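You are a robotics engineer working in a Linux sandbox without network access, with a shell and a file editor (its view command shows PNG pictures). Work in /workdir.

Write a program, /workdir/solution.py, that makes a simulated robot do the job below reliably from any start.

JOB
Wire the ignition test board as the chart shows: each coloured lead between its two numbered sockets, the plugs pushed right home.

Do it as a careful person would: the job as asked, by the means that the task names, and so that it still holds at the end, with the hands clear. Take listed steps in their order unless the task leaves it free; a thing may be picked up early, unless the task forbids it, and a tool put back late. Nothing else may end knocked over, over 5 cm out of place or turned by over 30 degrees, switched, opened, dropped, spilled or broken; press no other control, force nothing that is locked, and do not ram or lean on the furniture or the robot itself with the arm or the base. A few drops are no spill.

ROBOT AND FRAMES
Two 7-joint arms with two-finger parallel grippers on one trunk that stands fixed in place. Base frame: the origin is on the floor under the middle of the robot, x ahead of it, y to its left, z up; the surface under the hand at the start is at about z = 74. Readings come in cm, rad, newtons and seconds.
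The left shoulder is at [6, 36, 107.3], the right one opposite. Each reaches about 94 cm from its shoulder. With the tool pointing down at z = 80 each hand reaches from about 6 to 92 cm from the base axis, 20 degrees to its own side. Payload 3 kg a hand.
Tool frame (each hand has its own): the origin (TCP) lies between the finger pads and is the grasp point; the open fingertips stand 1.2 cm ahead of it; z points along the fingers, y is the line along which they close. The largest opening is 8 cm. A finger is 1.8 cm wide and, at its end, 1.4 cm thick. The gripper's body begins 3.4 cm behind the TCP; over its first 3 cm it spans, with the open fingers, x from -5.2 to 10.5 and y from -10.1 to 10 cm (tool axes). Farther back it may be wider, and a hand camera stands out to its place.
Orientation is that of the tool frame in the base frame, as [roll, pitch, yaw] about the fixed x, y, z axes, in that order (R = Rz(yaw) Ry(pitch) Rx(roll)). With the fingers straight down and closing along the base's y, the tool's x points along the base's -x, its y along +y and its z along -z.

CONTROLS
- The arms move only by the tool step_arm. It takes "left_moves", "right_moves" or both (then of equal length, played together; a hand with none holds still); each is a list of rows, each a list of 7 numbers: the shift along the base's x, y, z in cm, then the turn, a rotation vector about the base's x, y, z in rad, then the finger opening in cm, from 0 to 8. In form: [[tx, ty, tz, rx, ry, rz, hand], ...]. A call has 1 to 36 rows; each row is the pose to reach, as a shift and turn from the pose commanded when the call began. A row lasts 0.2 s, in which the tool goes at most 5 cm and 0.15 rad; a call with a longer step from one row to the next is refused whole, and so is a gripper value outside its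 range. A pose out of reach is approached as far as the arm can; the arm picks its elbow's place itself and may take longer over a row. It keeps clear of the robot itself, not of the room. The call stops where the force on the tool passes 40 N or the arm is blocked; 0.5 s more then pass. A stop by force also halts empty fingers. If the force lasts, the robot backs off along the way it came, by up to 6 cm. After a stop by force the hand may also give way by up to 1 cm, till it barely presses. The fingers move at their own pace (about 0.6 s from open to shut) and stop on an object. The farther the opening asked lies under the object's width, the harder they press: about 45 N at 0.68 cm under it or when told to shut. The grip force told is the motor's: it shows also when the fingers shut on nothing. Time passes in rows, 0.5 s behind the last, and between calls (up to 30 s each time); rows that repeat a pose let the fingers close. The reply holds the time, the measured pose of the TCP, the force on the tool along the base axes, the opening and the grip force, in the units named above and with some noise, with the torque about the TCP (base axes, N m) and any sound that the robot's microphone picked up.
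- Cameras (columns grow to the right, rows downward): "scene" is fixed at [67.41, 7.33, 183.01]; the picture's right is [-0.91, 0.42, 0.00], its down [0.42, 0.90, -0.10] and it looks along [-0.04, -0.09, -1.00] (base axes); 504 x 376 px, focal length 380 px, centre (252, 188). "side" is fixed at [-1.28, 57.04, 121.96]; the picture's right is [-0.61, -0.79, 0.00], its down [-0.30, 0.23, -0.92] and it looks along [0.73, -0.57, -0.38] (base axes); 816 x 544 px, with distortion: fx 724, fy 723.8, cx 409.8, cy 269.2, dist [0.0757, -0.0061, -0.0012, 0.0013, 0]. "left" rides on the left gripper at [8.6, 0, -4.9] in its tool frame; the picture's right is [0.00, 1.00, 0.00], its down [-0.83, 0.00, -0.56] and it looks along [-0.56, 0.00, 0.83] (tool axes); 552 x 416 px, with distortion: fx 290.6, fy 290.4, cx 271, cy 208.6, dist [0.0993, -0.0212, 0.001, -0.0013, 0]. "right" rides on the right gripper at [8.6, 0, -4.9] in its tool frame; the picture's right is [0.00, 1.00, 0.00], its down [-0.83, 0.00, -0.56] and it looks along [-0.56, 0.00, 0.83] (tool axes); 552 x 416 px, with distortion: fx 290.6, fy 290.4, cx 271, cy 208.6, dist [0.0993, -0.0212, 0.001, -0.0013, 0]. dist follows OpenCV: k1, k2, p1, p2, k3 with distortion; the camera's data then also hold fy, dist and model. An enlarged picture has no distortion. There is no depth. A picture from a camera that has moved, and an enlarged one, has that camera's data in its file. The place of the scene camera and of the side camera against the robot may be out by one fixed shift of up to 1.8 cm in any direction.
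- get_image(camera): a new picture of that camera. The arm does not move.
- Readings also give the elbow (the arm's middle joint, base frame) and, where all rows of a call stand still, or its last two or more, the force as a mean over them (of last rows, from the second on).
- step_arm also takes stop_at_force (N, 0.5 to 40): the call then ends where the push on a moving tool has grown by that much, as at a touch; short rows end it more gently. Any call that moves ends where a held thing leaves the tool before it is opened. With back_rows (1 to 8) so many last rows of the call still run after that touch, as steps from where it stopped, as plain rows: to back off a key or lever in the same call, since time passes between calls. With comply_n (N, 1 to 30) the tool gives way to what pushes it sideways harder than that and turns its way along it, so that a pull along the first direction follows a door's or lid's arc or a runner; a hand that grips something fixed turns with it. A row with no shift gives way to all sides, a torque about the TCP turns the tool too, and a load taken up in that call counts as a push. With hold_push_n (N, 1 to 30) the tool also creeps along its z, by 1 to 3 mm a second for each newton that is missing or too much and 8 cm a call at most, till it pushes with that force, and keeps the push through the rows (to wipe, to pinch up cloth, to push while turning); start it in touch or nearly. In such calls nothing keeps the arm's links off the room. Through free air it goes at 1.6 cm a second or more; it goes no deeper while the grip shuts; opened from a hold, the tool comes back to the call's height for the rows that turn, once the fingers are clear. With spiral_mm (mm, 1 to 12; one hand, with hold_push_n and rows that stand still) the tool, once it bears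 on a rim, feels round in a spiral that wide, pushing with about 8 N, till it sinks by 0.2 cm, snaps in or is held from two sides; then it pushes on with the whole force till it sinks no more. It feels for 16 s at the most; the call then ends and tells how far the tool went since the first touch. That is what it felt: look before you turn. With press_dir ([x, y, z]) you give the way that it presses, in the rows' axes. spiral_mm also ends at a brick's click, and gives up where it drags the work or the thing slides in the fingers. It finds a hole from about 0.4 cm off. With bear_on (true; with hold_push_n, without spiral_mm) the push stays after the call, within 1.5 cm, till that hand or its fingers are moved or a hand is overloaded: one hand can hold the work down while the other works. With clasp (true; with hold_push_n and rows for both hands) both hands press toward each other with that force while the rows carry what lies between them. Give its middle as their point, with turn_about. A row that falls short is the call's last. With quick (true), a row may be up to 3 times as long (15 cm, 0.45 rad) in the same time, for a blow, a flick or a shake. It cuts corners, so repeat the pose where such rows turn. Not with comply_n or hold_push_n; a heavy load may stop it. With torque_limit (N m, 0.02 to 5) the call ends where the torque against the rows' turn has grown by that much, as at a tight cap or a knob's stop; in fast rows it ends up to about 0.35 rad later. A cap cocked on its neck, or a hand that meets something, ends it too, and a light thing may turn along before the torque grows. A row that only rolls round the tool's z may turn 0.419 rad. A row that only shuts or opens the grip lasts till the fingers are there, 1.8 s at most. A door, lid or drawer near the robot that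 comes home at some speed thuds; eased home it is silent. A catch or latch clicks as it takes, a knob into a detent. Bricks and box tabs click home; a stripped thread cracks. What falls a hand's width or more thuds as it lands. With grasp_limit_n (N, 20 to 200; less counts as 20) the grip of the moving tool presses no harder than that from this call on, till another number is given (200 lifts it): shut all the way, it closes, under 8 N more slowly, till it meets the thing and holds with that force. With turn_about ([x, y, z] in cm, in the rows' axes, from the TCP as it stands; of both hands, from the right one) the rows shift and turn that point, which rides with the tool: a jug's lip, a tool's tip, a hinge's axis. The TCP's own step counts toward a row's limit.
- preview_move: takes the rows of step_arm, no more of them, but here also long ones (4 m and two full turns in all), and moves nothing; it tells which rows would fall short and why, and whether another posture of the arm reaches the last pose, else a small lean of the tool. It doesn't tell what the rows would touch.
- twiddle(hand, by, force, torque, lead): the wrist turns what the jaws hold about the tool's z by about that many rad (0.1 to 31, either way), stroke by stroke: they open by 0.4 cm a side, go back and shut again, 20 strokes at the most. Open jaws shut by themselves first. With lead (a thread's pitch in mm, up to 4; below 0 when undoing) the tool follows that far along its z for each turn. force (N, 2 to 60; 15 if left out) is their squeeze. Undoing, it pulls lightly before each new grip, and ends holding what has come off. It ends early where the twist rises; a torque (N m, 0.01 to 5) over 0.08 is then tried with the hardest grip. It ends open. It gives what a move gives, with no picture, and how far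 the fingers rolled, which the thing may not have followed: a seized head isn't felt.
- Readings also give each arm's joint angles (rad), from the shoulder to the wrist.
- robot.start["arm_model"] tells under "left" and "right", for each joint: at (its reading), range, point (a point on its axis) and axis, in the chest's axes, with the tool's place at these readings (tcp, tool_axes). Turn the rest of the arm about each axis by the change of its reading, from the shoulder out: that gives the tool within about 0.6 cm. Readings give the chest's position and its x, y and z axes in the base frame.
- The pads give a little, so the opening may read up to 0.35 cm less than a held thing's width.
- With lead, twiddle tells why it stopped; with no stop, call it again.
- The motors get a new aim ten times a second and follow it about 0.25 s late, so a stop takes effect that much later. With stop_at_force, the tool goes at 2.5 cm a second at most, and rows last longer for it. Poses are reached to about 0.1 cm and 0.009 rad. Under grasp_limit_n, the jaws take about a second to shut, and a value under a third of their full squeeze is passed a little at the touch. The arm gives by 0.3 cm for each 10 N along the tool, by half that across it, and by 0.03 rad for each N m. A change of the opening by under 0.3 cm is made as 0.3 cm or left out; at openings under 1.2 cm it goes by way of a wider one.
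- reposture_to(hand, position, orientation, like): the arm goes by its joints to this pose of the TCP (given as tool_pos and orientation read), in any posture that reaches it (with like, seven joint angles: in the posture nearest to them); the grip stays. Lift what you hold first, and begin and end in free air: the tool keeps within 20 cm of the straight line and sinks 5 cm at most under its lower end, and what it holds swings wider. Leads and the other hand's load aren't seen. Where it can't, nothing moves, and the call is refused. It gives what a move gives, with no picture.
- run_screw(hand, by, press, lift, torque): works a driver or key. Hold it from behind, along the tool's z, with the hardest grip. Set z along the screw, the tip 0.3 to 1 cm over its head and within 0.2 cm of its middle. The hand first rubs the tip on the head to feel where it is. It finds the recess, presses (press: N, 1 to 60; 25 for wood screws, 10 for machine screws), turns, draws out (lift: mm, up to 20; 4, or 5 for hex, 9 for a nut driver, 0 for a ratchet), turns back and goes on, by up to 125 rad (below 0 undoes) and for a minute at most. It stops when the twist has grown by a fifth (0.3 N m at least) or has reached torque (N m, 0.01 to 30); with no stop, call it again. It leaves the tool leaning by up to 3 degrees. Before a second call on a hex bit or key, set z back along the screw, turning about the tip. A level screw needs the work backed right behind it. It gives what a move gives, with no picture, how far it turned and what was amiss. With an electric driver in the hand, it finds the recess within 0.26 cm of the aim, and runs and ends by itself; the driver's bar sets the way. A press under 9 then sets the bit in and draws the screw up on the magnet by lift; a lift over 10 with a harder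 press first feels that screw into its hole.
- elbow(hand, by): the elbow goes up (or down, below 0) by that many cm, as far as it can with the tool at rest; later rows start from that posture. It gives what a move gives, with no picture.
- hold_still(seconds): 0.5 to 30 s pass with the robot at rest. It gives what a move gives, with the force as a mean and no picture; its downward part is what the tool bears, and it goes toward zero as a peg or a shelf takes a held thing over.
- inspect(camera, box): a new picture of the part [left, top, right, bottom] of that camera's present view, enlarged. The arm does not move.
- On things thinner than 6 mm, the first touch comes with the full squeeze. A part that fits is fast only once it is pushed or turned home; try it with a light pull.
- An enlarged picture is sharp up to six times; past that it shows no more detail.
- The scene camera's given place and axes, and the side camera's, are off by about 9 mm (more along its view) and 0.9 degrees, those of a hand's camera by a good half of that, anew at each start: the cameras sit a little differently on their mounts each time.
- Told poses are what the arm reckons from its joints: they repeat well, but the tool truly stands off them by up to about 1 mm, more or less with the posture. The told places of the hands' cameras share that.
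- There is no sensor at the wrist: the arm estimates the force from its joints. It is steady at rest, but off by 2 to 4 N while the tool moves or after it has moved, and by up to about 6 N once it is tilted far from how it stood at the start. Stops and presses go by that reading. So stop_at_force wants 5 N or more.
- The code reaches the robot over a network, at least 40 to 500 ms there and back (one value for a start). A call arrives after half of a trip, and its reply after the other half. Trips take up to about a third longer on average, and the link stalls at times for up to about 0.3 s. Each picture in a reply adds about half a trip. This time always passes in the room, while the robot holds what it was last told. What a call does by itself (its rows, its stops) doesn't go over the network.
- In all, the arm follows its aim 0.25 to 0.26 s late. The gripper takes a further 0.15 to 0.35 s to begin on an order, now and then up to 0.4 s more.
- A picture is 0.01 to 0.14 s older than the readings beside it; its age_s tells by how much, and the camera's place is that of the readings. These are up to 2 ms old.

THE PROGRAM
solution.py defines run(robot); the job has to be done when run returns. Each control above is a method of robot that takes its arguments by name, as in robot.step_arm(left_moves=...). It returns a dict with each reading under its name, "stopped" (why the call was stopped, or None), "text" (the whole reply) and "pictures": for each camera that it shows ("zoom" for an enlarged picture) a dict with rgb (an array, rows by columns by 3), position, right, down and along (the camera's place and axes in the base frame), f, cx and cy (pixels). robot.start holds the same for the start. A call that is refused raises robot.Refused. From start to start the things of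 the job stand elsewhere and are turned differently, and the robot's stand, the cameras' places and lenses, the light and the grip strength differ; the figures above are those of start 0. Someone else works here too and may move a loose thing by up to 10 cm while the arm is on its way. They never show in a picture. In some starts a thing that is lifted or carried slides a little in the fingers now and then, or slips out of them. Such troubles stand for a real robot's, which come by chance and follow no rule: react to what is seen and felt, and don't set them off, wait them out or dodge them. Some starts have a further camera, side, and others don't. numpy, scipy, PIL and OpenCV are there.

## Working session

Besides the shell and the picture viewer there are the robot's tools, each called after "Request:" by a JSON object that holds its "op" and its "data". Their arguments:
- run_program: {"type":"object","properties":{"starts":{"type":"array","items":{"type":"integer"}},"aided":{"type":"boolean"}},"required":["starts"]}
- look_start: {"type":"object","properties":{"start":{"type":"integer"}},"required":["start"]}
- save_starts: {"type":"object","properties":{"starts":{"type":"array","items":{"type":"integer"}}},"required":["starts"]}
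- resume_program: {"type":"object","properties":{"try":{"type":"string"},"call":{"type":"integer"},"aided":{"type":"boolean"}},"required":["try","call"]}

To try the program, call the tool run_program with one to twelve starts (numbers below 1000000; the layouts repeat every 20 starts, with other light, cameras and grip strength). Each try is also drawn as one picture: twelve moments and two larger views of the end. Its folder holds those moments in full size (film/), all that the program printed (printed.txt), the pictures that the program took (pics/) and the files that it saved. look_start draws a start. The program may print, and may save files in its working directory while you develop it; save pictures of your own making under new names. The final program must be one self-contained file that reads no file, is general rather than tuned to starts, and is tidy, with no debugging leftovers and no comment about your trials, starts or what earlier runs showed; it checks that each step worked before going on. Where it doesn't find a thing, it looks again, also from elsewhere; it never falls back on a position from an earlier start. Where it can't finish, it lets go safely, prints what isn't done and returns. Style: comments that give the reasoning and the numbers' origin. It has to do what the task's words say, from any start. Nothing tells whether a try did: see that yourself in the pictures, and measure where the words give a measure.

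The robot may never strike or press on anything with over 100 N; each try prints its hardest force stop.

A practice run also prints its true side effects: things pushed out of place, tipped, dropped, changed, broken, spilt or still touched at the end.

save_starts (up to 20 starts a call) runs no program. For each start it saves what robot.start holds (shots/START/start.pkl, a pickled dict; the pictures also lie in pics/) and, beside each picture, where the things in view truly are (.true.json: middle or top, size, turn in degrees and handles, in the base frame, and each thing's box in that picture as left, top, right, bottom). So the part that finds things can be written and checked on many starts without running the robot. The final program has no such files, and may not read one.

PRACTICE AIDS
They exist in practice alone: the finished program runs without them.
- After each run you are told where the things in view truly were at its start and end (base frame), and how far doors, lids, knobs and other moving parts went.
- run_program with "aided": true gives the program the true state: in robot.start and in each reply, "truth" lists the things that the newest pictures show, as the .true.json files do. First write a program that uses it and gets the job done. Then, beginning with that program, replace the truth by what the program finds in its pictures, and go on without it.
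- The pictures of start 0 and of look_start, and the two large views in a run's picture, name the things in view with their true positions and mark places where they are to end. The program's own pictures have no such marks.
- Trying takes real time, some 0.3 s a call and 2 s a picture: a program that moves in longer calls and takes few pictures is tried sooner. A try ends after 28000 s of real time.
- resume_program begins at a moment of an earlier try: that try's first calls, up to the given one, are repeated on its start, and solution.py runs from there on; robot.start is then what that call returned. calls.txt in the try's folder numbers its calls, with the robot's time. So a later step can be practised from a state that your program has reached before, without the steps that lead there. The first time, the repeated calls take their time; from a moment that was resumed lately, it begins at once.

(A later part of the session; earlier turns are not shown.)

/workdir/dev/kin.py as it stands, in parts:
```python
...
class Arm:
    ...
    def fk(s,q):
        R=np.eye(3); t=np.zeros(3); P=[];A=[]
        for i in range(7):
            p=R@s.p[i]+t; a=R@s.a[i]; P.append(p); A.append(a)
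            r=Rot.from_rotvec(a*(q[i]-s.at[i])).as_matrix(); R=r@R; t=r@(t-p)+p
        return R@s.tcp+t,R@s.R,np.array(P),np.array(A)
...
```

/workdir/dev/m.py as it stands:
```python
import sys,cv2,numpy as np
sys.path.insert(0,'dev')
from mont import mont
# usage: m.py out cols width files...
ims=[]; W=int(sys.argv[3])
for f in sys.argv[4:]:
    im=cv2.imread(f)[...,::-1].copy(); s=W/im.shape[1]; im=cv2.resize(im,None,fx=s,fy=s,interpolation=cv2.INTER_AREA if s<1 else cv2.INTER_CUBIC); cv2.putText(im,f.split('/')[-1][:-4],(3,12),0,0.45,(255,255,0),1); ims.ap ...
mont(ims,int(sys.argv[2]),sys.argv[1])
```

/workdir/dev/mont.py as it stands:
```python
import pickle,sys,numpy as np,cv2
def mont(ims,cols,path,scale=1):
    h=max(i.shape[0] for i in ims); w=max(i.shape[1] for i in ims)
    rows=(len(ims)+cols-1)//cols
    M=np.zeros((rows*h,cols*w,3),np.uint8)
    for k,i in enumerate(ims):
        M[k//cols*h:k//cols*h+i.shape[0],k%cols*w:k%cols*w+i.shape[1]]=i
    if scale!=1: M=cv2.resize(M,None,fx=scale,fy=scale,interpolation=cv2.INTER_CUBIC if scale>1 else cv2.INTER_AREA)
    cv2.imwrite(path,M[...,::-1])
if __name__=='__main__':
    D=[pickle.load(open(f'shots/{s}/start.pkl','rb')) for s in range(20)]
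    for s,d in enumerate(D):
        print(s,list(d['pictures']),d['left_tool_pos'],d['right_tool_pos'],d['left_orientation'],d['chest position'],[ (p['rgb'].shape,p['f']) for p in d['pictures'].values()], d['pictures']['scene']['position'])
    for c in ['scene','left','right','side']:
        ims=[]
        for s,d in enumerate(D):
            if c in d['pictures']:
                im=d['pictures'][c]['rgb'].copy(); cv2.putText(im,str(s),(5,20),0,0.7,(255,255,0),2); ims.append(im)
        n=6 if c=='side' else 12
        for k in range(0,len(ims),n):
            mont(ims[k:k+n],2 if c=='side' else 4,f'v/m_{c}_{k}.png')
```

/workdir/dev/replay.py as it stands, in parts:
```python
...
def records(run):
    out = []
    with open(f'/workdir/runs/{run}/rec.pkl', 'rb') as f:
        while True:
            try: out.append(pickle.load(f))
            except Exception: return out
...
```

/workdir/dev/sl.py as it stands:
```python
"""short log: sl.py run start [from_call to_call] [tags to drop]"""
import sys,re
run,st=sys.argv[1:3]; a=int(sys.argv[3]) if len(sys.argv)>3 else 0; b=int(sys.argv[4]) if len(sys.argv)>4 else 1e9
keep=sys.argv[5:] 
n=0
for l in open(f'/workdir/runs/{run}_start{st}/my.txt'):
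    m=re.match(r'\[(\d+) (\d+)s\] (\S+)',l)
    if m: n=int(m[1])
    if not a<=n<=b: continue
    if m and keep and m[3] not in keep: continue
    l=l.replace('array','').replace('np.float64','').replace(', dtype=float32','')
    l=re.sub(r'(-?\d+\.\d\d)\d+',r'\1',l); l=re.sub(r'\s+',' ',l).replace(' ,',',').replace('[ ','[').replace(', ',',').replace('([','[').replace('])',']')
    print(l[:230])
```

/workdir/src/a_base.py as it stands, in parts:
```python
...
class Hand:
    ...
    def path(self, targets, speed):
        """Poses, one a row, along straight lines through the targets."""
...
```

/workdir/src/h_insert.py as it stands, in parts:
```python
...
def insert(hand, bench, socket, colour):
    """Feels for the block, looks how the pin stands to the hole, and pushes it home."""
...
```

View /workdir/start0/pics/000_scene.png

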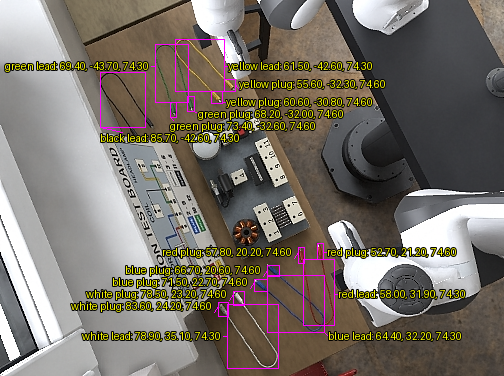

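View /workdir/start0/pics/000_side.png

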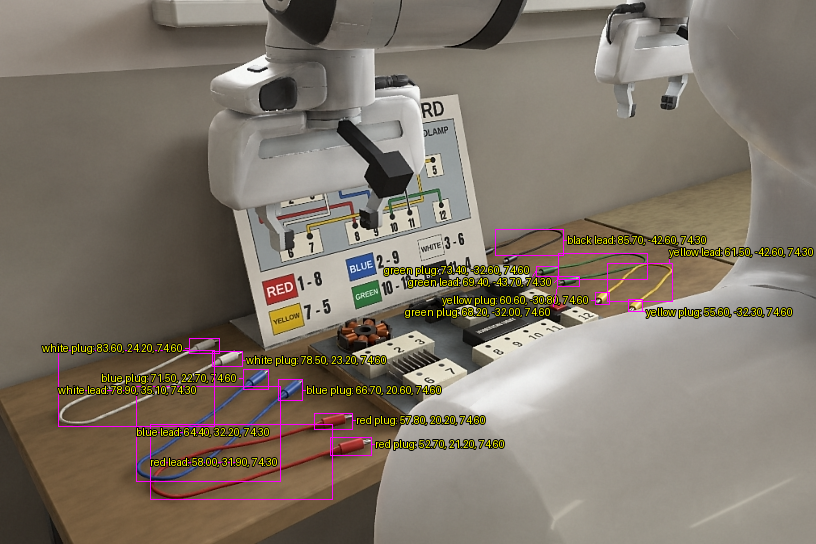

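View /workdir/runs/013_start5/film.png

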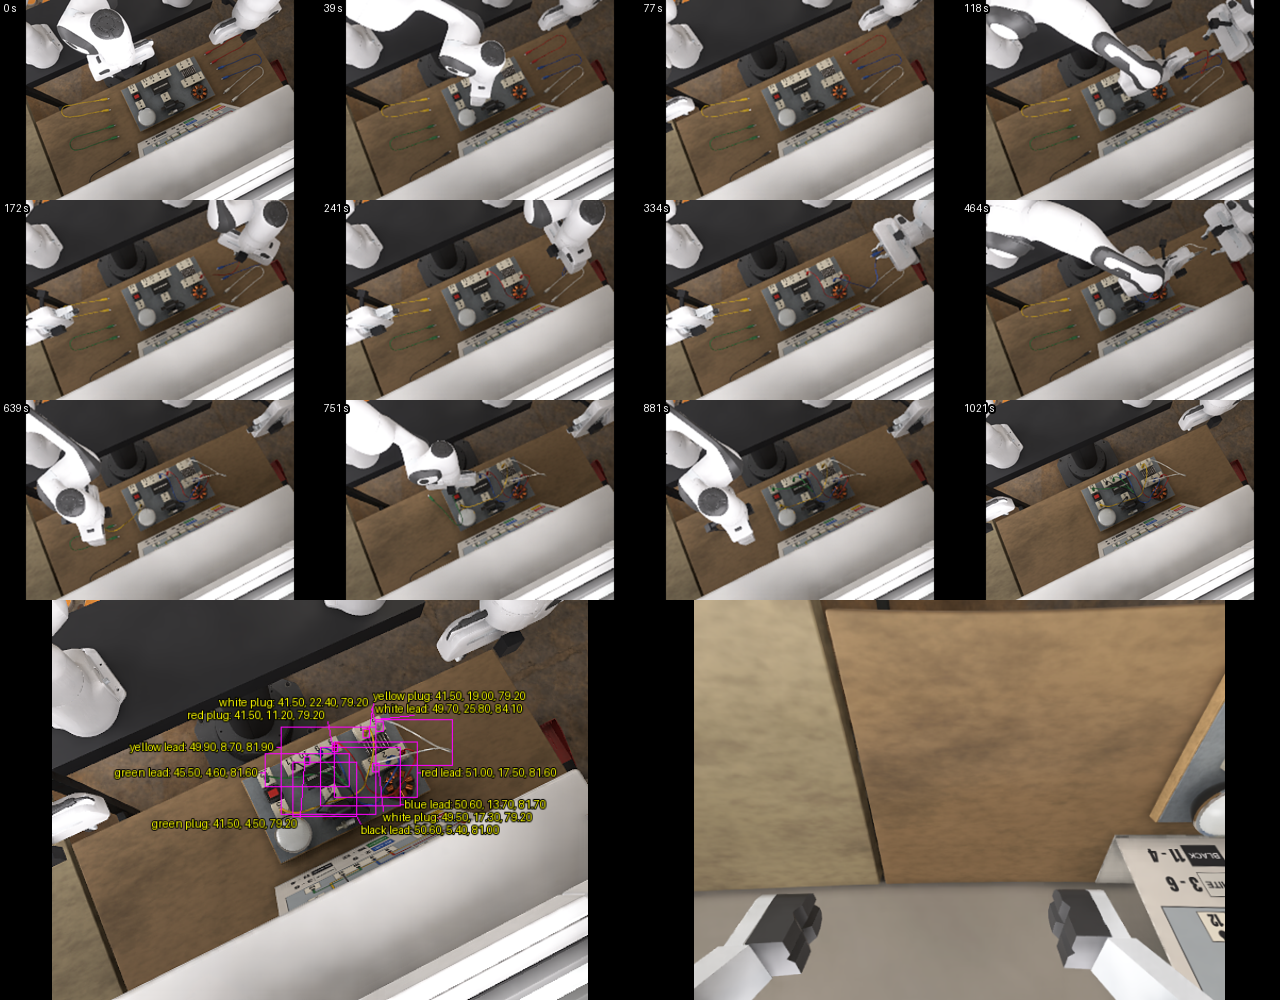

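```bash
cd /workdir && cat runs/013_start5/printed.txt | tail -20; python3 dev/sl.py 013 5 0 9999 share plugs picked pin regripped push TROUBLE landing yaws| cut -c1-200 | head -100
```

```text
The chart says: {'red': [1,8],'blue': [2,9],'yellow': [5,7],'green': [10,12],'white': [3,6],'black': [4,11]} 
[36 67s] plugs red [([44.73,34.32,274.5,0.,0. ],[0.97,0.98]),([39.71,34.04,282.75,-16.5,0. ],[nan,0.98])] [0.79,0.98,0.78,0.94,0.98,0.79] [[39.4,34.0,74.6],90),[44.6,34.4,74.6],90)] 
[36 67s] plugs blue [([53.92,35.32,266.25,0.,0. ],[0.96,0.97]),([48.71,35.65,266.25,0.,0. ],[0.95,0.98])] [0.97,0.96,0.97,0.96,0.57,0.58] [[48.6,35.7,74.6],90),[53.8,35.4,74.6],90)] 
[36 67s] plugs yellow [] [] [[38.8,-18.9,74.6],90),[43.7,-20.3,74.6],90)] 
[36 67s] plugs green [] [] [[51.3,-21.1,74.6],90),[56.5,-21.9,74.6],90)] 
[36 67s] plugs white [([64.67,34.21,284.25,0.,0. ],[nan,0.99]),([59.6,32.91,284.25,0.,0. ],[nan,0.98])] [0.8,0.8,0.79,0.79,0.79,0.6,0.56,0.48] [[59.5,33.0,74.6],90),[64.5,34.3,74.6],90)] 
[36 67s] plugs black [] [] [] 
[41 77s] plugs red [] [] [[39.4,34.0,74.6],90),[44.6,34.4,74.6],90)] 
[41 77s] plugs blue [] [] [[48.6,35.7,74.6],90),[53.8,35.4,74.6],90)] 
[41 77s] plugs yellow [([43.88,-20.24,73.5,0.,0. ],[0.95,0.98]),([38.84,-19.08,73.5,-1.5,0. ],[nan,0.83])] [0.71,0.97,0.97,0.71,0.67,0.5,0.58,0.54] [[38.8,-18.9,74.6],90),[43.7,-20.3,74.6],90)] 
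[41 77s] plugs green [([56.59,-21.78,82.5,-1.5,0. ],[0.99,0.99]),([51.44,-21.06,81.75,0.,0. ],[0.99,0.99])] [0.99,0.99,0.99,0.99,0.58,0.55,0.55,0.56] [[51.3,-21.1,74.6],90),[56.5,-21.9,74.6],90)] 
[41 77s] plugs white [] [0.56,0.56] [[59.5,33.0,74.6],90),[64.5,34.3,74.6],90)] 
[41 77s] plugs black [([70.31,-19.19,101.25,0.,0. ],[0.87,0.87]),([65.19,-19.75,98.25,0.,0. ],[nan,0.85])] [0.86,0.73,0.87,0.73,0.58,0.57,0.6,0.49] [] 
[41 77s] share left ['red','blue','white'] 
[46 88s] plugs red [([44.71,34.32,274.5,0.,0. ],[0.96,0.98]),([39.56,33.92,276.75,-1.5,0. ],[0.95,0.97])] [0.96,0.97,0.96,0.94,0.97,0.78] [[39.4,34.0,74.6],90),[44.6,34.4,74.6],90)] 
[46 88s] landing 3.08 0.01 1.08 
[52 96s] picked -0.00 1.08 [44.78 34.5 75.31] [2.5 0.8 -0.4] 
[60 113s] pin 0.42 [-0.1 -1.2 -1.5] [2.9 0.2 -2.1] 1.07 
[65 122s] regripped 1.1 [-0.3 1. 0.2] [-1.1 -0.6 -1.2] 0.08 
[67 128s] yaws 1 12 [(-0.63,40),(-0.52,30),(-0.52,50)] 
[74 141s] push True [0.00 -0.04 -0.95 ] 0.95 0.62 [0.6 0. -0.2] 1.1 [[52.3,45.3,74.6],90),[49.5,24.1,79.2],1)] 
[80 151s] plugs red [([52.46,45.25,110.25,0.,0. ],[0.98,0.99])] [0.98,0.98,0.51,0.43,0.57,0.43] [[52.3,45.3,74.6],90),[49.5,24.1,79.2],1)] 
[80 151s] landing 3.08 0.01 1.08 
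[87 165s] picked 0.11 1.07 [52.61 45.12 75.57] [1.1 0.5 4.1] 
[94 182s] pin 0.44 [0.3 0. -1.5] [0.4 0.1 4.2] 1.07 
[99 192s] regripped 1.1 [0.5 -0.5 1.2] [0.4 0.1 -2. ] 0.02 
[101 198s] yaws 8 12 [(-0.63,40),(-0.52,30),(-0.41,20)] 
[108 212s] push True [-0.04 -0.06 -0.97 ] 0.93 0.65 [-0.2 0.7 -1.1] 1.1 [[41.5,11.3,79.2],1),[49.5,24.1,79.2],1)] 
[114 221s] plugs blue [([53.92,35.08,270.,0.,0. ],[0.95,0.97]),([48.72,35.6,265.5,0.,0. ],[0.94,0.98])] [0.96,0.96,0.96,0.93,0.84,0.96] [[48.6,35.7,74.6],90),[53.8,35.2,74.6],90)] 
[114 221s] landing 3.08 0.01 1.08 
[120 230s] picked -0.00 1.08 [53.92 35.27 75.36] [1.7 -0.1 0.2] 
[128 247s] pin 0.42 [-2.2 1.3 -1.1] [1.4 0.6 -3. ] 1.08 
[133 258s] regripped 1.1 [-2.3 -0.9 0.1] [0.1 1. 0.1] 0.11 
[135 263s] yaws 2 12 [(-0.51,40),(-0.41,60),(-0.16,50)] 
[142 276s] push True [-0.05 -0.07 -1.08 ] 0.93 0.58 [0.6 1.8 0.6] 1.13 [[45.7,44.2,74.6],90),[49.5,20.7,79.2],0)] 
[148 286s] plugs blue [([45.78,44.15,137.25,0.,0. ],[0.97,0.97])] [0.97,0.97,0.97,0.58,0.54] [[45.7,44.2,74.6],90),[49.5,20.7,79.2],1)] 
[148 286s] landing 9.08 0.02 1.08 
[155 300s] picked 0.12 1.08 [45.86 44.08 75.42] [1.4 -0.5 -0.3] 
[162 315s] pin 1.05 [-1.2 -2.8 -1.4] [1.2 1.4 -0.4] 1.07 
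[165 319s] pin 0.45 [-1.5 -2.4 -0.4] [2.1 0.8 2.4] 1.07 
[170 329s] regripped 1.1 [0.7 -0.8 1.8] [-1.9 -1.8 -1.6] 0.02 
[172 334s] yaws 9 12 [(-0.51,40),(0.37,-50),(0.48,-60)] 
[179 348s] push True [0.00 -0.02 -0.95 ] 0.96 0.63 [1.3 1.2 0.9] 1.1 [[41.5,7.8,79.2],1),[49.5,20.7,79.2],0)] 
[185 358s] plugs white [([64.65,34.2,284.25,0.,0. ],[nan,0.99]),([59.6,32.89,284.25,0.,0. ],[nan,0.98])] [0.79,0.79,0.79,0.79,0.79,0.6,0.46,0.57] [[59.5,33.0,74.6],90),[64.5,34.3,74.6],90)] 
[185 358s] landing 7.08 0.0 1.08 
[191 368s] picked 0.04 1.07 [59.45 33.04 75.41] [0.8 1.1 -0.3] 
[200 387s] pin 0.42 [-0.6 0.1 -0.1] [0.8 1.2 0.3] 1.07 
[205 398s] regripped 1.13 [0.6 2. 0.9] [-3.5 -0.4 -1.1] 0.12 
[207 403s] yaws 6 12 [(-0.63,40),(-0.52,30),(-0.52,50)] 
[215 418s] push True [-0.02 -0.00 -0.91 ] 0.92 0.57 [-1. 0.8 1.5] 1.12 [[41.5,22.4,79.2],2),[49.0,48.4,74.6],90)] 
[221 428s] plugs white [([49.07,48.34,103.5,0.,0. ],[0.98,0.97])] [0.97,0.97,0.57,0.48,0.48,0.48] [[41.5,22.4,79.2],2),[49.0,48.4,74.6],90)] 
[221 428s] landing 7.08 0.01 1.08 
[228 442s] picked -0.00 1.08 [49.15 48.09 75.33] [1.3 0.4 -1. ] 
[235 457s] pin 0.44 [-1.7 -1.6 0.5] [-0.7 2.1 -3. ] 1.08 
[240 468s] regripped 1.12 [-0.3 0.2 0.8] [0.1 -1.8 -3.6] 0.07 
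[242 472s] yaws 3 12 [(-0.16,50),(0.37,-50),(0.48,-60)] 
[250 489s] push True [-0.00 -0.04 -1.23 ] 0.92 0.61 [1.2 1.7 0.9] 1.14 [[41.5,22.4,79.2],2),[49.5,17.3,79.2],0)] 
[254 497s] share right ['yellow','green','black'] 
[259 505s] plugs yellow [([38.93,-18.85,71.25,-4.5,0. ],[0.98,0.99]),([43.89,-20.26,72.75,-3.,0. ],[0.96,0.98])] [0.99,0.97,0.71,0.8,0.91,0.97,0.49,0.55] [[38.8,-18.9,74.6],90),[43.7,-20.3,74.6],90)] 
[259 505s] landing 3.08 0.01 1.08 
[265 515s] picked -0.00 1.07 [43.88 -20.4 75.4 ] [0. -0.7 1.3] 
[274 534s] pin 0.42 [-2. 0.7 1.1] [-0.2 2.1 2.1] 1.07 
[279 545s] regripped 1.14 [-2.4 0.1 0.4] [-1.7 0.3 0.9] 0.08 
[281 551s] yaws 5 12 [(-0.1,-10),(-0.08,0),(0.12,10)] 
[288 565s] push True [-0.04 0.01 -0.94 ] 0.92 0.63 [0.9 1.9 2.2] 1.14 [[41.8,-29.0,74.6],90),[49.6,-5.3,79.2],1)] 
[294 574s] plugs yellow [([42.06,-28.99,237.,-15.,0. ],[0.97,0.99])] [0.98,0.98,0.98,0.46,0.49,0.47,0.49,0.54] [[41.8,-29.0,74.6],90),[49.6,-5.3,79.2],1)] 
[294 574s] landing 3.08 0.01 1.08 
[302 595s] yaws 5 12 [(-0.1,-10),(-0.08,0),(0.12,10)] 
[310 609s] push True [0.05 0.00 -1.17 ] 0.92 0.63 [1.4 0.1 4.4] 1.13 [[44.5,-30.1,74.6],90),[49.6,-5.3,79.2],2)] 
[316 618s] plugs yellow [([44.62,-30.12,243.75,1.5,0. ],[0.97,0.99])] [0.98,0.98,0.89,0.49,0.55,0.46,0.49,0.47] [[44.5,-30.1,74.6],90),[49.6,-5.3,79.2],2)] 
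[316 618s] landing 3.08 0.01 1.08 
[323 632s] picked 0.12 1.09 [44.68 -29.98 75.31] [0.1 0.8 2.9] 
[331 650s] pin 1.05 [-0.3 1. 0.6] [2.7 0.5 2.6] 1.09 
[334 654s] pin 0.43 [-0.5 -0.3 1.4] [2.5 0.5 2.5] 1.09 
[339 664s] regripped 1.1 [-1.9 -1.8 -1.7] [-0.9 -0.1 0.5] 0.10 
[341 669s] yaws 7 12 [(0.37,50),(0.38,40),(0.39,-130)] 
[348 686s] push True [0.08 0.12 -0.99 ] 0.86 0.64 [2.1 2.9 3.2] 1.1 [[41.6,19.1,79.2],6),[49.6,-5.3,79.2],2)] 
[354 693s] plugs green [([56.58,-21.83,82.5,-1.5,0. ],[0.99,0.99]),([51.44,-21.1,82.5,0.,0. ],[0.99,0.99])] [0.99,0.99,0.99,0.99,0.99,0.56,0.59,0.56] [[51.3,-21.1,74.6],90),[56.5,-21.9,74.6],90)] 
[354 693s] landing 7.08 0.0 1.08 
[360 703s] picked -0.00 1.08 [56.58 -22.02 75.37] [0.5 0.5 2.8] 
[369 722s] pin 0.42 [-1. -0.6 1.2] [0.9 -0.2 2. ] 1.08 
[374 732s] regripped 1.12 [-2.2 -1.7 -0.7] [2. 1.2 0.6] 0.05 
[376 737s] yaws 12 12 [(-0.39,-20),(-0.3,-10),(-0.19,0)] 
[385 753s] push True [-0.02 0.00 -0.93 ] 0.90 0.62 [2.4 -1.1 3.8] 1.1 [[39.7,-16.0,74.6],90),[41.6,-5.4,79.2],1)] 
[391 763s] plugs green [([39.77,-15.98,198.75,0.,0. ],[nan,0.99])] [0.79,0.79,0.79,0.45,0.47,0.48,0.6] [[39.7,-16.0,74.6],90),[41.6,-5.4,79.2],1)] 
[391 763s] landing 7.08 0.0 1.08 
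[397 775s] picked 0.05 1.07 [39.92 -15.89 75.36] [-1.3 -0.5 1.6] 
[404 789s] pin 0.44 [0.1 -0.5 0.5] [-0.1 0.6 2.5] 1.07 
[409 800s] regripped 1.1 [-0.9 0. -0.9] [-0.9 0.4 0. ] 0.03 
[411 805s] yaws 10 12 [(0.37,50),(0.38,40),(0.48,60)] 
[420 823s] push True [0.04 0.17 -1.03 ] 0.83 0.57 [2. 2.9 3.9] 1.1 [[41.6,4.6,79.2],5),[41.6,-5.4,79.2],1)] 
[426 830s] plugs black [([70.35,-19.17,98.25,-1.5,0. ],[0.84,0.8 ]),([65.24,-19.81,98.25,0.,0. ],[nan,0.87])] [0.82,0.74,0.82,0.73,0.61,0.72,0.0,0.42] [] 
[426 830s] landing 7.08 0.0 1.08 
[438 859s] plugs black [([57.82,-15.21,67.5,1.5,0.03],[0.93,0.89]),([44.99,-20.14,101.25,0.,0. ],[0.73,0.64])] [0.69,0.68,0.9,0.9,0.91,0.54,0.54,0.56] [] 
[438 859s] landing 7.08 0.0 1.08 
[444 869s] picked 0.06 1.07 [57.79 -15.36 75.43] [0.6 2.7 2.5] 
[453 888s] pin 0.42 [-1.5 0.2 0.1] [1.9 -0.8 3.6] 1.07 
[458 899s] regripped 1.14 [-2.6 0.8 -0.4] [-0.2 -0.2 -0.1] 0.12 
[460 904s] yaws 11 12 [(0.37,50),(0.38,40),(0.48,60)] 
[469 922s] push True [0.03 0.03 -0.96 ] 0.89 0.67 [1.1 -0.6 4. ] 1.14 [] 
```

```bash
cd /workdir && cat runs/014_start0/my.txt | cut -c1-200; ls runs/014_start0/pics | grep png | tail -9; python3 dev/m.py v/a.png 3 420 $(ls runs/014_start0/pics/*zoom.png | tail -6); cat dev/out.py; python3 dev/out.py 2>&1 | tail -40 | cut -c1-200
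```

```text
[4 152s] up [63.33 11.27 79.87] [-1.2  0.2 -4.3] [([49.8, 18.0, 55.3], 2), ([63.5, 11.4, 79.2], 0)]
[6 153s] up [63.38 11.28 81.72] [-1.2 -2.2 -2.6] [([49.7, 18.0, 55.3], 2), ([63.5, 11.4, 79.2], 0)]
[8 154s] up [63.34 11.28 83.37] [ -0.9  -2.6 -14.4] [([49.6, 18.0, 56.2], 3), ([63.5, 11.6, 79.3], 5)]
[10 156s] up [63.4  11.24 86.72] [-3.3  0.3 -3.2] [([49.3, 17.1, 57.3], 3), ([63.9, 10.7, 84.6], 28)]
[12 157s] up [63.37 11.22 90.73] [-0.3 -0.4 -4.3] [([48.7, 16.5, 60.0], 4), ([63.8, 10.7, 88.6], 28)]
[14 159s] up [63.42 11.21 95.81] [ 0.4 -2.3 -2.4] [([48.1, 15.2, 64.1], 1), ([63.9, 10.6, 93.6], 28)]
cpu 0.2
100_left.png
101_right.png
103_zoom.png
105_zoom.png
108_zoom.png
110_zoom.png
112_zoom.png
114_zoom.png
115_left.png
"""when do seated plugs come out (truth)"""
import sys; sys.path.insert(0,'dev')
from replay import *
m=module()
for d in sorted(glob.glob(f'runs/{sys.argv[1]}_start*'),key=lambda s:int(s.split('start')[1])):
    name=d[5:]; o,ax,*_=pickle.load(open(d+'/cal.pkl','rb')); R=records(name); H=m.HOLES@ax.T+o
    L=open(d+'/my.txt').read().split('\n'); unp=[int(l[1:].split()[0]) for l in L if '] unplug' in l]
    seated={}; ev=[]; ns=0
    for n,call,kw,r in R:
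        T=r.get('truth') if r.get('pictures') else None
        if not T: continue
        for col in ('red','blue','white','yellow','green'):
            P=[np.array(t['centre']) for t in T if t['name']==col+' plug']
            if len(P)<2: continue
            now={int(np.linalg.norm(H-p,axis=1).argmin())+1 for p in P if np.linalg.norm(H+(0,0,1.2)-p,axis=1).min()<.45}
            was,nl=seated.get(col,(set(),0)); ns+=len(now-was)
            for s in was-now:
                if not any(nl<u<n for u in unp): ev.append(f'{col}{s}@{nl}-{n}')
            seated[col]=(now,n)
    print(name[9:],ns,' '.join(ev[:9]))
Traceback (most recent call last):
  File "/workdir/dev/out.py", line 5, in <module>
    for d in sorted(glob.glob(f'runs/{sys.argv[1]}_start*'),key=lambda s:int(s.split('start')[1])):
                                      ~~~~~~~~^^^
IndexError: list index out of range
```

View /workdir/v/a.png

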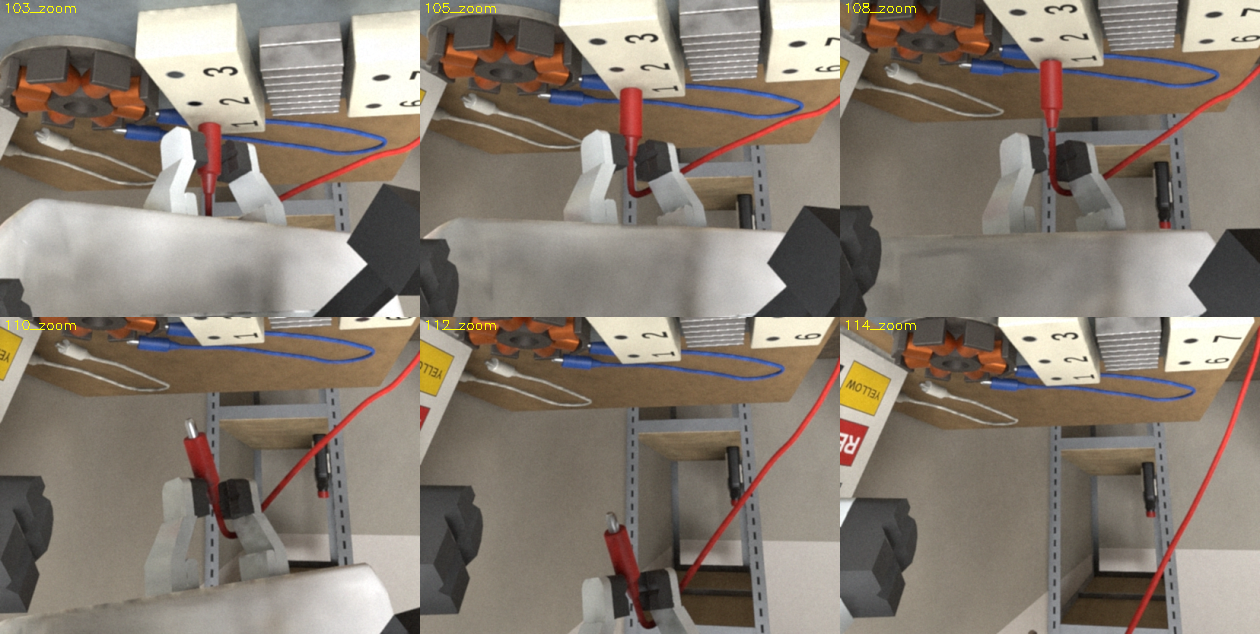

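```bash
cd /workdir && cat dev/wind.py; python3 dev/wind.py 013 2>&1 | cut -c1-220 | head -60; python3 dev/out.py 013 | cut -c1-200; python3 -c "
import sys; sys.path.insert(0,'dev')
from kin import *
np.set_printoptions(precision=2,suppress=True)
for h in ('left','right'):
    a=Arm(h); print(a.rng.T); t,R,P,A=a.fk(np.zeros(7)); print(P); print(A); print(t)"
```

```text
import sys,re; sys.path.insert(0,'dev')
from replay import *
from collections import Counter
C=Counter(); ex={}
for d in sorted(glob.glob(f'runs/{sys.argv[1]}_start*'),key=lambda s:int(s.split('start')[1])):
    R=records(d[5:]); last={}; k=0; mx=0
    for n,c,kw,r in R[:700]:
        if 'left_joint angles' not in r: continue
        for h in ('left','right'):
            q=np.array(r[h+'_joint angles']); p=np.round(r[h+'_tool_pos'])
            if h in last and abs(q[2])>1.5 and abs(last[h][0][2])<=1.5:
                k+=1
                if k<4: print(d[14:],n,h,c,last[h][1],'->',p,last[h][0].round(1),'->',q.round(1))
            last[h]=(q,p)
0 27 left step_arm [ 42.  40. 102.] -> [ 59.  -5. 100.] [-0.4 -0.5  0.3  2.7  0.2  0.9 -0.3] -> [-1.4 -0.6  2.   2.1 -0.2  0.2  1. ]
1 27 left step_arm [ 42.  40. 102.] -> [ 35.  -4. 100.] [-0.4 -0.5  0.3  2.7  0.2  0.9 -0.3] -> [-0.3 -0.9  1.5  2.6  0.5  0.4  0.8]
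1 157 left step_arm [34. 36. 75.] -> [39. 36. 85.] [ 0.2  0.3  0.1  2.8  1.5 -0.   0.6] -> [ 1.9  0.7 -1.6  2.8  1.2  0.8  1. ]
1 182 left step_arm [32. -4. 80.] -> [32. -4. 96.] [ 2.4  1.1 -1.2  2.4  1.3  0.8  0.6] -> [ 2.6  1.  -1.7  2.4  1.   1.1  0.7]
3 27 left step_arm [ 42.  40. 102.] -> [ 39. -12. 100.] [-0.3 -0.5  0.1  2.7  0.1  0.9 -0.2] -> [-0.7 -0.7  1.7  2.3  0.1  0.4  1.1]
3 222 left step_arm [40. 29. 91.] -> [32. 30. 79.] [ 0.5 -0.3 -0.4  2.9 -0.1  0.6  1.5] -> [-1.2 -0.6  1.9  2.9  1.5  0.5  0.7]
3 374 right step_arm [ 43. -32.  95.] -> [ 32. -30.  79.] [ 0.1 -0.2  0.2  2.7 -0.6  0.9 -0.9] -> [-1.9 -0.1  2.4  3.   1.   0.1 -3.6]
4 27 left step_arm [ 42.  40. 102.] -> [ 55.  -9. 100.] [-0.4 -0.5  0.3  2.7  0.2  0.9 -0.3] -> [-1.2 -0.7  2.   2.1  0.1  0.3  0.9]
5 255 left step_arm [ 42.  40. 102.] -> [ 46.  42. 104.] [ 0.8 -0.8 -0.9  2.7 -0.7  1.1  0.4] -> [ 1.1 -1.5 -1.6  2.4  0.1  1.2 -0.1]
6 27 left step_arm [ 42.  40. 102.] -> [ 46.   2. 100.] [-0.5 -0.6  0.4  2.7  0.2  1.  -0.3] -> [-0.6 -0.7  1.5  2.6  0.4  0.2  0.6]
6 269 left step_arm [ 42.  40. 102.] -> [ 46.  36. 104.] [ 0.2 -0.5 -0.3  2.7 -0.2  1.   0.1] -> [ 1.3 -0.4 -1.8  2.4  0.9  1.6 -0.9]
6 569 right step_arm [42. -5. 96.] -> [ 50. -30.  93.] [ 1.9 -0.3 -1.2  2.6 -1.   0.5  1.4] -> [ 1.9 -0.7 -1.5  2.4 -1.1  1.4 -0.5]
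7 47 left step_arm [44. 30. 92.] -> [32. 32. 79.] [-0.2 -0.2  0.6  2.7 -0.5  0.8 -0.9] -> [-1.9 -0.2  2.4  3.   1.3  0.1 -2.2]
7 69 left step_arm [41. 33. 96.] -> [41. 21. 82.] [-0.6  0.   0.1  2.6  1.1  1.6  0.4] -> [-1.5 -0.2  2.1  2.8  0.   0.1  1.3]
7 89 left step_arm [40. 21. 85.] -> [40. 21. 83.] [-0.9 -0.2  1.5  2.9  0.   0.2  1.2] -> [-1.4 -0.2  2.   2.9  0.   0.1  1.2]
9 27 left step_arm [ 42.  40. 102.] -> [ 49.  -3. 100.] [-0.4 -0.5  0.3  2.7  0.2  1.  -0.3] -> [-0.9 -0.7  1.7  2.4  0.3  0.2  0.8]
9 278 left step_arm [ 42.  40. 102.] -> [ 46.  30. 104.] [ 0.3 -0.6 -0.4  2.7 -0.3  1.   0.1] -> [ 1.3 -0.7 -1.6  2.5  0.8  1.2 -0.7]
9 353 right step_arm [ 55. -31.  97.] -> [ 53. -38.  81.] [-1.3 -0.1  1.4  2.4  0.2  0.8 -1.6] -> [-2.2 -0.5  2.3  2.4  0.8  0.5 -1.4]
11 27 left step_arm [ 42.  40. 102.] -> [ 40.  -3. 100.] [-0.4 -0.5  0.3  2.7  0.2  0.9 -0.2] -> [-0.5 -0.8  1.5  2.6  0.4  0.3  0.8]
11 271 left step_arm [ 42.  40. 102.] -> [ 46.  31. 104.] [ 0.6 -0.7 -0.7  2.7 -0.5  1.   0.3] -> [ 1.2 -1.3 -1.6  2.6  0.3  1.  -0.3]
11 297 left step_arm [ 46. -28.  96.] -> [ 46.  30. 104.] [ 1.5  0.8 -0.7  1.9  2.6  1.3 -0.8] -> [ 1.4 -0.3 -1.8  2.5  1.1  1.6 -0.9]
12 27 left step_arm [ 42.  40. 102.] -> [ 35. -10. 100.] [-0.4 -0.5  0.3  2.7  0.2  0.9 -0.3] -> [-0.5 -0.9  1.6  2.4  0.5  0.5  0.9]
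12 318 left step_arm [44. 15. 92.] -> [37. 22. 79.] [ 1.4  0.1 -0.7  2.4 -0.4  1.  -0.7] -> [ 2.5 -0.3 -2.3  2.8 -1.1  0.3 -1.7]
12 374 left step_arm [44. 15. 92.] -> [40. 27. 79.] [ 1.1  0.1 -0.4  2.4 -0.4  1.  -0.7] -> [ 2.5 -0.3 -2.4  2.8 -0.9  0.2 -2.6]
13 27 left step_arm [ 42.  40. 102.] -> [ 39.  -6. 100.] [-0.4 -0.5  0.3  2.7  0.2  0.9 -0.2] -> [-0.5 -0.8  1.6  2.5  0.4  0.3  0.9]
13 229 left step_arm [43. 26. 93.] -> [48. 19. 92.] [-0.7 -0.3  1.2  2.6 -0.2  0.8 -1. ] -> [-1.3 -0.3  1.9  2.4 -0.1  0.9 -1. ]
13 334 left step_arm [48. 18. 92.] -> [36.  8. 85.] [-0.1  0.1  0.6  2.3 -0.6  1.  -0.6] -> [-1.  -0.2  1.9  2.7  0.   0.3  1.4]
15 27 left step_arm [ 42.  40. 102.] -> [ 39. -15. 100.] [-0.2 -0.5  0.1  2.7  0.1  0.9 -0.2] -> [-0.7 -0.7  1.8  2.2 -0.   0.4  1.2]
15 422 left step_arm [ 42.  40. 102.] -> [ 46.  19. 104.] [ 0.8 -0.8 -0.8  2.7 -0.6  1.1  0.4] -> [ 1.4 -1.5 -1.6  2.7  0.1  0.6 -0.1]
15 522 right step_arm [ 45. -43.  96.] -> [ 36. -27.  82.] [-0.3  0.2 -0.3  2.3  1.   1.8  0.4] -> [-1.4 -0.1  1.9  3.   0.5 -0.1  0.4]
0 17 red1@76-80 blue2@143-147 blue9@779-787 blue2@825-831
1 16 
3 11 
4 16 white6@276-283 yellow5@902-906 yellow5@1502-1506 yellow5@1578-1582
5 11 
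6 10 
7 17 red8@897-901 red1@1272-1283
9 19 red1@781-788
11 23 
12 12 yellow7@564-568
13 11 yellow7@562-567
15 19 blue9@181-185
[[-2.86 -1.73 -2.86  0.1  -2.86 -0.58 -3.65]
 [ 2.86  1.73  2.86  3.04  2.86  3.12  2.08]]
[[  6.    35.99 107.3 ]
 [  6.    35.99 107.3 ]
 [  6.    35.99 138.9 ]
 [ 14.26  35.99 138.9 ]
 [  6.01  35.99 177.29]
 [  6.01  35.99 177.29]
 [ -2.79  35.99 187.99]]
[[ 0.  0. -1.]
 [-0.  1.  0.]
 [-0.  0. -1.]
 [ 0.  1. -0.]
 [-0. -0. -1.]
 [-0.  1.  0.]
 [-0.  0. -1.]]
[ -2.79  35.99 197.99]
[[-2.86 -1.73 -2.86  0.1  -2.86 -0.58 -3.65]
 [ 2.86  1.73  2.86  3.04  2.86  3.12  2.08]]
[[  6.   -36.01 107.3 ]
 [  6.   -36.01 107.3 ]
 [  6.   -36.01 138.9 ]
 [ 14.25 -36.01 138.9 ]
 [  6.   -36.01 177.3 ]
 [  6.   -36.01 177.3 ]
 [ -2.8  -36.01 188.  ]]
[[ 0.  0.  1.]
 [-0.  1.  0.]
 [-0. -0.  1.]
 [-0.  1. -0.]
 [-0.  0.  1.]
 [-0.  1.  0.]
 [-0. -0.  1.]]
[ -2.8  -36.01 198.  ]
```

```bash
cd /workdir && cat > dev/jq.py <<'EOF'
"""jq.py run_start hand from to : joint angles after each move of that hand"""
import sys; sys.path.insert(0,'dev')
from replay import *
from scipy.spatial.transform import Rotation as Rot
name,h=sys.argv[1:3]; R=records(name); last=None
for n,call,kw,r in R[int(sys.argv[3]):int(sys.argv[4])+1]:
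    if h+'_moves' in kw or kw.get('hand')==h:
        q=np.array(r[h+'_joint angles'])
        if last is not None and abs(q-last).max()<.25 and call=='step_arm' and 'reach' not in r['text']: continue
        last=q
        M=Rot.from_euler('xyz',r[h+'_orientation']).as_matrix(); yaw=np.degrees(np.arctan2(M[1,1],M[0,1]))-90
        print(n,call[:5],np.round(r[h+'_tool_pos']).astype(int),np.round(M[:,2],1),f'{(yaw+180)%360-180:.0f}',q.round(1),'REACH' if 'reach' in r['text'] else '')
EOF
python3 dev/jq.py 013_start5 right 38 256; echo; python3 dev/jq.py 013_start5 left 252 420; echo;  python3 dev/jq.py 013_start5 left 42 150
```

```text
39 step_ [ 54 -17  92] [ 0.  -0.5 -0.9] 90 [ 0.3  0.2  0.2  2.2 -0.5  1.1 -0.7] 
41 step_ [ 42 -40 102] [ 0.  0. -1.] -0 [-0.  -0.5 -0.1  2.7 -0.1  0.9 -0.1] 
42 step_ [ 46 -26 104] [-0.  1. -0.] 43 [ 0.4  0.  -0.7  2.5  1.3  1.7 -1. ] 
57 step_ [51 29 96] [-0.  1.  0.] 110 [ 1.   0.7 -0.1  1.7  2.3  1.1 -1. ] 
67 step_ [ 46 -26 104] [0. 1. 0.] -101 [ 0.3  0.  -0.6  2.5  1.3  1.7 -1. ] 
91 step_ [51 29 96] [-0.  1.  0.] -141 [ 0.9  0.7 -0.   1.6  2.3  1.  -1. ] 
101 step_ [ 46 -26 104] [ 0.  1. -0.] 32 [ 0.2  0.  -0.5  2.5  1.3  1.7 -1. ] 
125 step_ [51 29 96] [ 0.  1. -0.] -0 [ 0.8  0.7  0.   1.6  2.2  1.  -1. ] 
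135 step_ [ 46 -26 104] [ 0.  1. -0.] -0 [ 0.1  0.  -0.4  2.5  1.3  1.7 -1. ] 
159 step_ [51 29 96] [-0.  1. -0.] 0 [ 0.8  0.7  0.1  1.6  2.2  1.  -1. ] 
172 step_ [ 46 -26 104] [ 0.  1. -0.] -0 [ 0.1  0.  -0.4  2.5  1.3  1.7 -1. ] 
197 step_ [51 29 96] [-0.  1.  0.] 132 [ 0.7  0.7  0.1  1.6  2.2  1.  -1. ] 
207 step_ [ 46 -26 104] [ 0.  1. -0.] -0 [ 0.   0.  -0.3  2.5  1.3  1.7 -1. ] 
232 step_ [51 29 96] [-0.  1.  0.] 132 [ 0.7  0.7  0.2  1.6  2.2  0.9 -1.1] 
242 step_ [ 46 -26 104] [ 0.  1. -0.] -0 [-0.1  0.  -0.2  2.5  1.3  1.7 -1. ] 
253 step_ [ 42 -40 102] [ 0.  0. -1.] -0 [-0.3 -0.5  0.2  2.7  0.1  0.9 -0.2] 
256 step_ [ 49 -24  93] [-0.  -0.5 -0.9] 90 [-0.   0.   0.4  2.4 -0.6  1.  -0.8] 

252 step_ [49 17 96] [ 0.1  0.2 -1. ] 50 [ 1.1 -0.1 -0.6  2.5 -0.4  0.7  1.6] 
254 step_ [ 42  40 102] [ 0. -0. -1.] -0 [ 0.8 -0.8 -0.9  2.7 -0.7  1.1  0.4] 
255 step_ [ 46  42 104] [-0. -1. -0.] 84 [ 1.1 -1.5 -1.6  2.4  0.1  1.2 -0.1] 
270 elbow [ 46  42 104] [-0. -1. -0.] 61 [ 1.4 -0.4 -2.   2.3  0.9  1.7 -0.8] 
271 step_ [ 51 -14  96] [-0. -1.  0.] -132 [ 2.8 -0.9 -2.   2.   1.7  0.6 -1.3] 
281 step_ [ 46  42 104] [ 0. -1. -0.] -24 [ 1.2 -0.7 -1.8  2.4  0.7  1.5 -0.7] 
327 elbow [ 46  42 104] [ 0. -1. -0.] -24 [ 1.9 -0.2 -2.6  2.3  1.   1.9 -1. ] REACH
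328 step_ [ 51 -14  96] [ 0. -1. -0.] 25 [ 2.8 -0.9 -2.   2.   1.7  0.6 -1.3] 
341 step_ [ 46  42 104] [-0. -1.  0.] 110 [ 1.2 -0.7 -1.8  2.3  0.7  1.5 -0.7] 
365 elbow [ 46  42 104] [-0. -1.  0.] 109 [ 2.1 -0.2 -2.7  2.3  1.   1.9 -1. ] REACH
366 step_ [ 50 -14  96] [-0. -1.  0.] -140 [ 2.8 -0.9 -2.   2.   1.7  0.6 -1.3] 
376 step_ [ 46  42 104] [-0. -1.  0.] -132 [ 1.2 -0.7 -1.8  2.3  0.7  1.5 -0.7] 
400 elbow [ 46  42 104] [-0. -1.  0.] -132 [ 1.6 -0.3 -2.2  2.3  0.9  1.8 -0.9] REACH
401 step_ [ 50 -14  96] [-0. -1.  0.] -140 [ 2.8 -1.  -2.   2.   1.7  0.6 -1.3] 
411 step_ [ 46  42 104] [-0. -1. -0.] -42 [ 1.2 -0.7 -1.8  2.4  0.7  1.5 -0.7] 

43 step_ [49 40 93] [-0.   0.5 -0.9] -90 [-0.3 -0.1  0.4  2.6 -0.7  0.8 -1. ] 
47 step_ [45 34 79] [ 0. -0. -1.] -86 [-0.2  0.2  0.2  2.7 -0.3  0.2 -1.2] 
53 step_ [45 34 85] [ 0.  0. -1.] -86 [-0.4  0.   0.4  2.8 -0.   0.4 -1.5] 
54 step_ [ 45  42 117] [-0. -0. -1.] -90 [-0.4 -0.5  0.2  2.3  0.1  1.3 -1.8] 
55 step_ [ 45  39 105] [-0. -0. -1.] -90 [-0.3 -0.5  0.2  2.6  0.1  1.  -1.7] 
56 step_ [51 35 97] [ 0.  0. -1.] -90 [-0.3 -0.2  0.3  2.5  0.1  0.8 -1.6] 
62 step_ [ 51  39 101] [ 0.  -0.7 -0.7] 77 [-0.3 -0.1  0.   2.4  0.8  1.3  0.5] 
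63 step_ [ 51  39 101] [-0.  -0.7 -0.7] 90 [-0.4 -0.1  0.   2.4  0.8  1.3  0.8] 
64 step_ [51 36 96] [-0.  -1.  -0.2] 90 [-0.5  0.3  0.1  2.3  1.1  1.6  0.5] 
68 step_ [50 23 82] [ 0.2  0.1 -1. ] 40 [-0.1  0.3  0.3  2.5 -0.8  0.3  1.7] 
76 step_ [49 24 96] [ 0.2  0.1 -1. ] 40 [-0.1 -0.2  0.4  2.6 -0.2  0.6  1.2] 
77 step_ [49 40 93] [-0.   0.5 -0.9] -90 [-0.1 -0.1  0.1  2.6 -0.7  0.8 -1. ] 
81 step_ [53 43 92] [-0.  -0.1 -1. ] 70 [-0.1  0.1 -0.1  2.4  0.1  0.7  1. ] 
82 step_ [52 45 79] [ 0. -0. -1.] 110 [-0.1  0.4 -0.1  2.5  0.1  0.3  1.7] 
89 step_ [51 37 95] [-0.  0. -1.] -54 [-0.1 -0.1  0.1  2.5  0.   0.7 -1. ] 
90 step_ [51 35 97] [ 0. -0. -1.] -90 [-0.  -0.2  0.   2.5  0.   0.8 -1.6] 
96 step_ [ 51  39 101] [ 0.  -0.7 -0.7] 77 [-0.1 -0.1 -0.2  2.4  0.8  1.3  0.5] 
97 step_ [ 51  39 101] [ 0.  -0.7 -0.7] 90 [-0.1 -0.1 -0.2  2.4  0.8  1.3  0.8] 
98 step_ [51 36 96] [-0.  -1.  -0.2] 90 [-0.2  0.3 -0.2  2.3  1.1  1.7  0.5] 
102 step_ [42 11 82] [ 0.2  0.1 -1. ] 40 [ 0.2  0.2  0.3  2.6 -0.8  0.4  2. ] 
110 step_ [41 11 96] [ 0.2  0.1 -1. ] 40 [ 0.4 -0.2  0.3  2.6 -0.2  0.7  1.5] 
111 step_ [49 40 93] [-0.   0.5 -0.9] -90 [ 0.3 -0.1 -0.2  2.6 -0.7  0.8 -1. ] 
115 step_ [54 35 79] [ 0. -0. -1.] -90 [ 0.2  0.4 -0.1  2.4  0.2  0.3 -1.7] 
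122 step_ [ 45  42 117] [-0. -0. -1.] -90 [ 0.2 -0.6 -0.3  2.3 -0.1  1.3 -1.6] 
123 step_ [ 45  39 105] [-0.  0. -1.] -90 [ 0.2 -0.5 -0.3  2.6 -0.1  1.  -1.5] 
124 step_ [51 35 97] [-0.  0. -1.] -90 [ 0.3 -0.2 -0.3  2.5 -0.1  0.8 -1.5] 
130 step_ [ 51  39 101] [ 0.  -0.7 -0.7] 77 [ 0.2 -0.1 -0.5  2.4  0.7  1.2  0.5] 
131 step_ [ 51  39 101] [ 0.  -0.7 -0.7] 89 [ 0.2 -0.1 -0.5  2.4  0.7  1.2  0.8] 
132 step_ [51 36 96] [ 0.  -1.  -0.2] 90 [ 0.1  0.3 -0.5  2.3  1.2  1.7  0.5] 
136 step_ [50 20 82] [ 0.2  0.1 -1. ] 40 [ 0.5  0.3 -0.2  2.5 -0.5  0.3  1.5] 
144 step_ [49 21 96] [ 0.2  0.1 -1. ] 40 [ 0.5 -0.1 -0.1  2.6 -0.4  0.6  1.4] 
145 step_ [49 40 93] [-0.   0.5 -0.9] -90 [ 0.5 -0.1 -0.4  2.6 -0.7  0.8 -1. ] 
149 step_ [47 42 91] [-0.  -0.1 -1. ] 72 [ 0.4 -0.1 -0.6  2.6  0.   0.6  1.1] 
150 step_ [46 44 79] [-0. -0. -1.] 107 [ 0.2  0.3 -0.3  2.7  0.4  0.2  1.4] 
```

```bash
cd /workdir && python3 - <<'EOF'
import sys,re,glob; sys.path.insert(0,'dev')
from replay import *
from collections import Counter
C=Counter()
for d in sorted(glob.glob('runs/013_start*'))[:4]:
    for n,c,kw,r in records(d[5:]):
        t=r.get('text','')
        for l in t.split('\n'):
            if 'heard' in l or 'leant' in l or 'left the' in l or 'reach' in l: C[re.sub(r'-?\d+(\.\d+)?','#',l)[:170]]+=1
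        if r.get('stopped'): C['STOP '+re.sub(r'-?\d+(\.\d+)?','#',r['stopped'])[:150]]+=1
for k,v in C.most_common(24): print(v,k)
EOF
python3 dev/sl.py 013 0 425 510 plugs close picked cord TROUBLE | cut -c1-220 | head -30
```

```text
235 STOP stopped in row # (right hand): the force on the tool changed by as much as was asked; the commanded pose now lies on the row's line, as far along as t
192 STOP stopped in row # (left hand): the force on the tool changed by as much as was asked; the commanded pose now lies on the row's line, as far along as th
98 heard: snap
59 heard: pop
57 left hand out of reach, approached as far as the arm can: row #
53 right hand out of reach, approached as far as the arm can: row #
9 heard: thud
5 right hand out of reach, approached as far as the arm can: row # (row #: joint #, # at its end (# is at the shoulder); short by # cm and # rad)
4 left hand out of reach, approached as far as the arm can: row # (row #: joint # at its end (# is at the shoulder); short by # cm and # rad)
3 stopped in row # (right hand): the held thing left the tool; the commanded pose is now the measured one
3 STOP stopped in row # (right hand): the held thing left the tool; the commanded pose is now the measured one
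2 STOP stopped in row # (left hand): the force on the tool passed its limit at # N (the readings are from after the stop); the commanded pose is now the meas
2 the right forearm leant on something, up to # N
2 STOP stopped in row # (right hand): the arm was blocked; the commanded pose is now the measured one
2 STOP stopped in row # (right hand): the force on the tool passed its limit at # N (the readings are from after the stop); the commanded pose is now the mea
1 stopped in row # (left hand): the held thing left the tool; the commanded pose is now the measured one
1 STOP stopped in row # (left hand): the held thing left the tool; the commanded pose is now the measured one
1 left hand out of reach, approached as far as the arm can: row # (row #: joint #, # at its end (# is at the shoulder); short by # cm and # rad)
1 right hand out of reach, approached as far as the arm can: row # (row #: joint # at its end (# is at the shoulder); short by # cm and # rad)
1 heard: pop, thud
1 right hand out of reach, approached as far as the arm can: row # (row #: the arm can't take that pose from this posture; short by # cm and # rad)
[428 838s] cord [82.61 -45.97 75.30] ((-19.99),(0.0)) 0.15 [0.2 0.7 -1.5] 
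[436 856s] plugs black [([57.54,-37.27,105.75,-3.,0. ],[0.64,0.63])] [0.6,0.64,0.6,0.64,0.61,0.6,0.6,0.53] [] 
[438 860s] close [57.58 -37.26 105. -5. 0.01] [0.64 0.63 0.77] [57.58 -37.26 74.73] [] 
[442 866s] picked -0.00 1.05 [57.59 -37.4 75.26] [-0.6 0.5 0.4] 
[472 923s] plugs black [] [0.61,0.55,0.61,0.57,0.51,0.51,0.5,0.0] [] 
[476 927s] plugs black [] [0.56,0.5,0.52,0.57,0.51,0.48,0.53,0.58] [] 
[499 973s] plugs black [([62.17,-37.96,278.25,1.5,0. ],[0.71,0.63])] [0.67,0.63,0.66,0.55,0.48] [] 
[502 982s] close [62.14 -37.85 274.87 -1.5 0.05] [0.70 0.58 0.59] [62.14 -37.85 74.69] [] 
[506 987s] picked -0.00 1.05 [62.07 -37.74 75.25] [0.4 -1.4 -1.9] 
```

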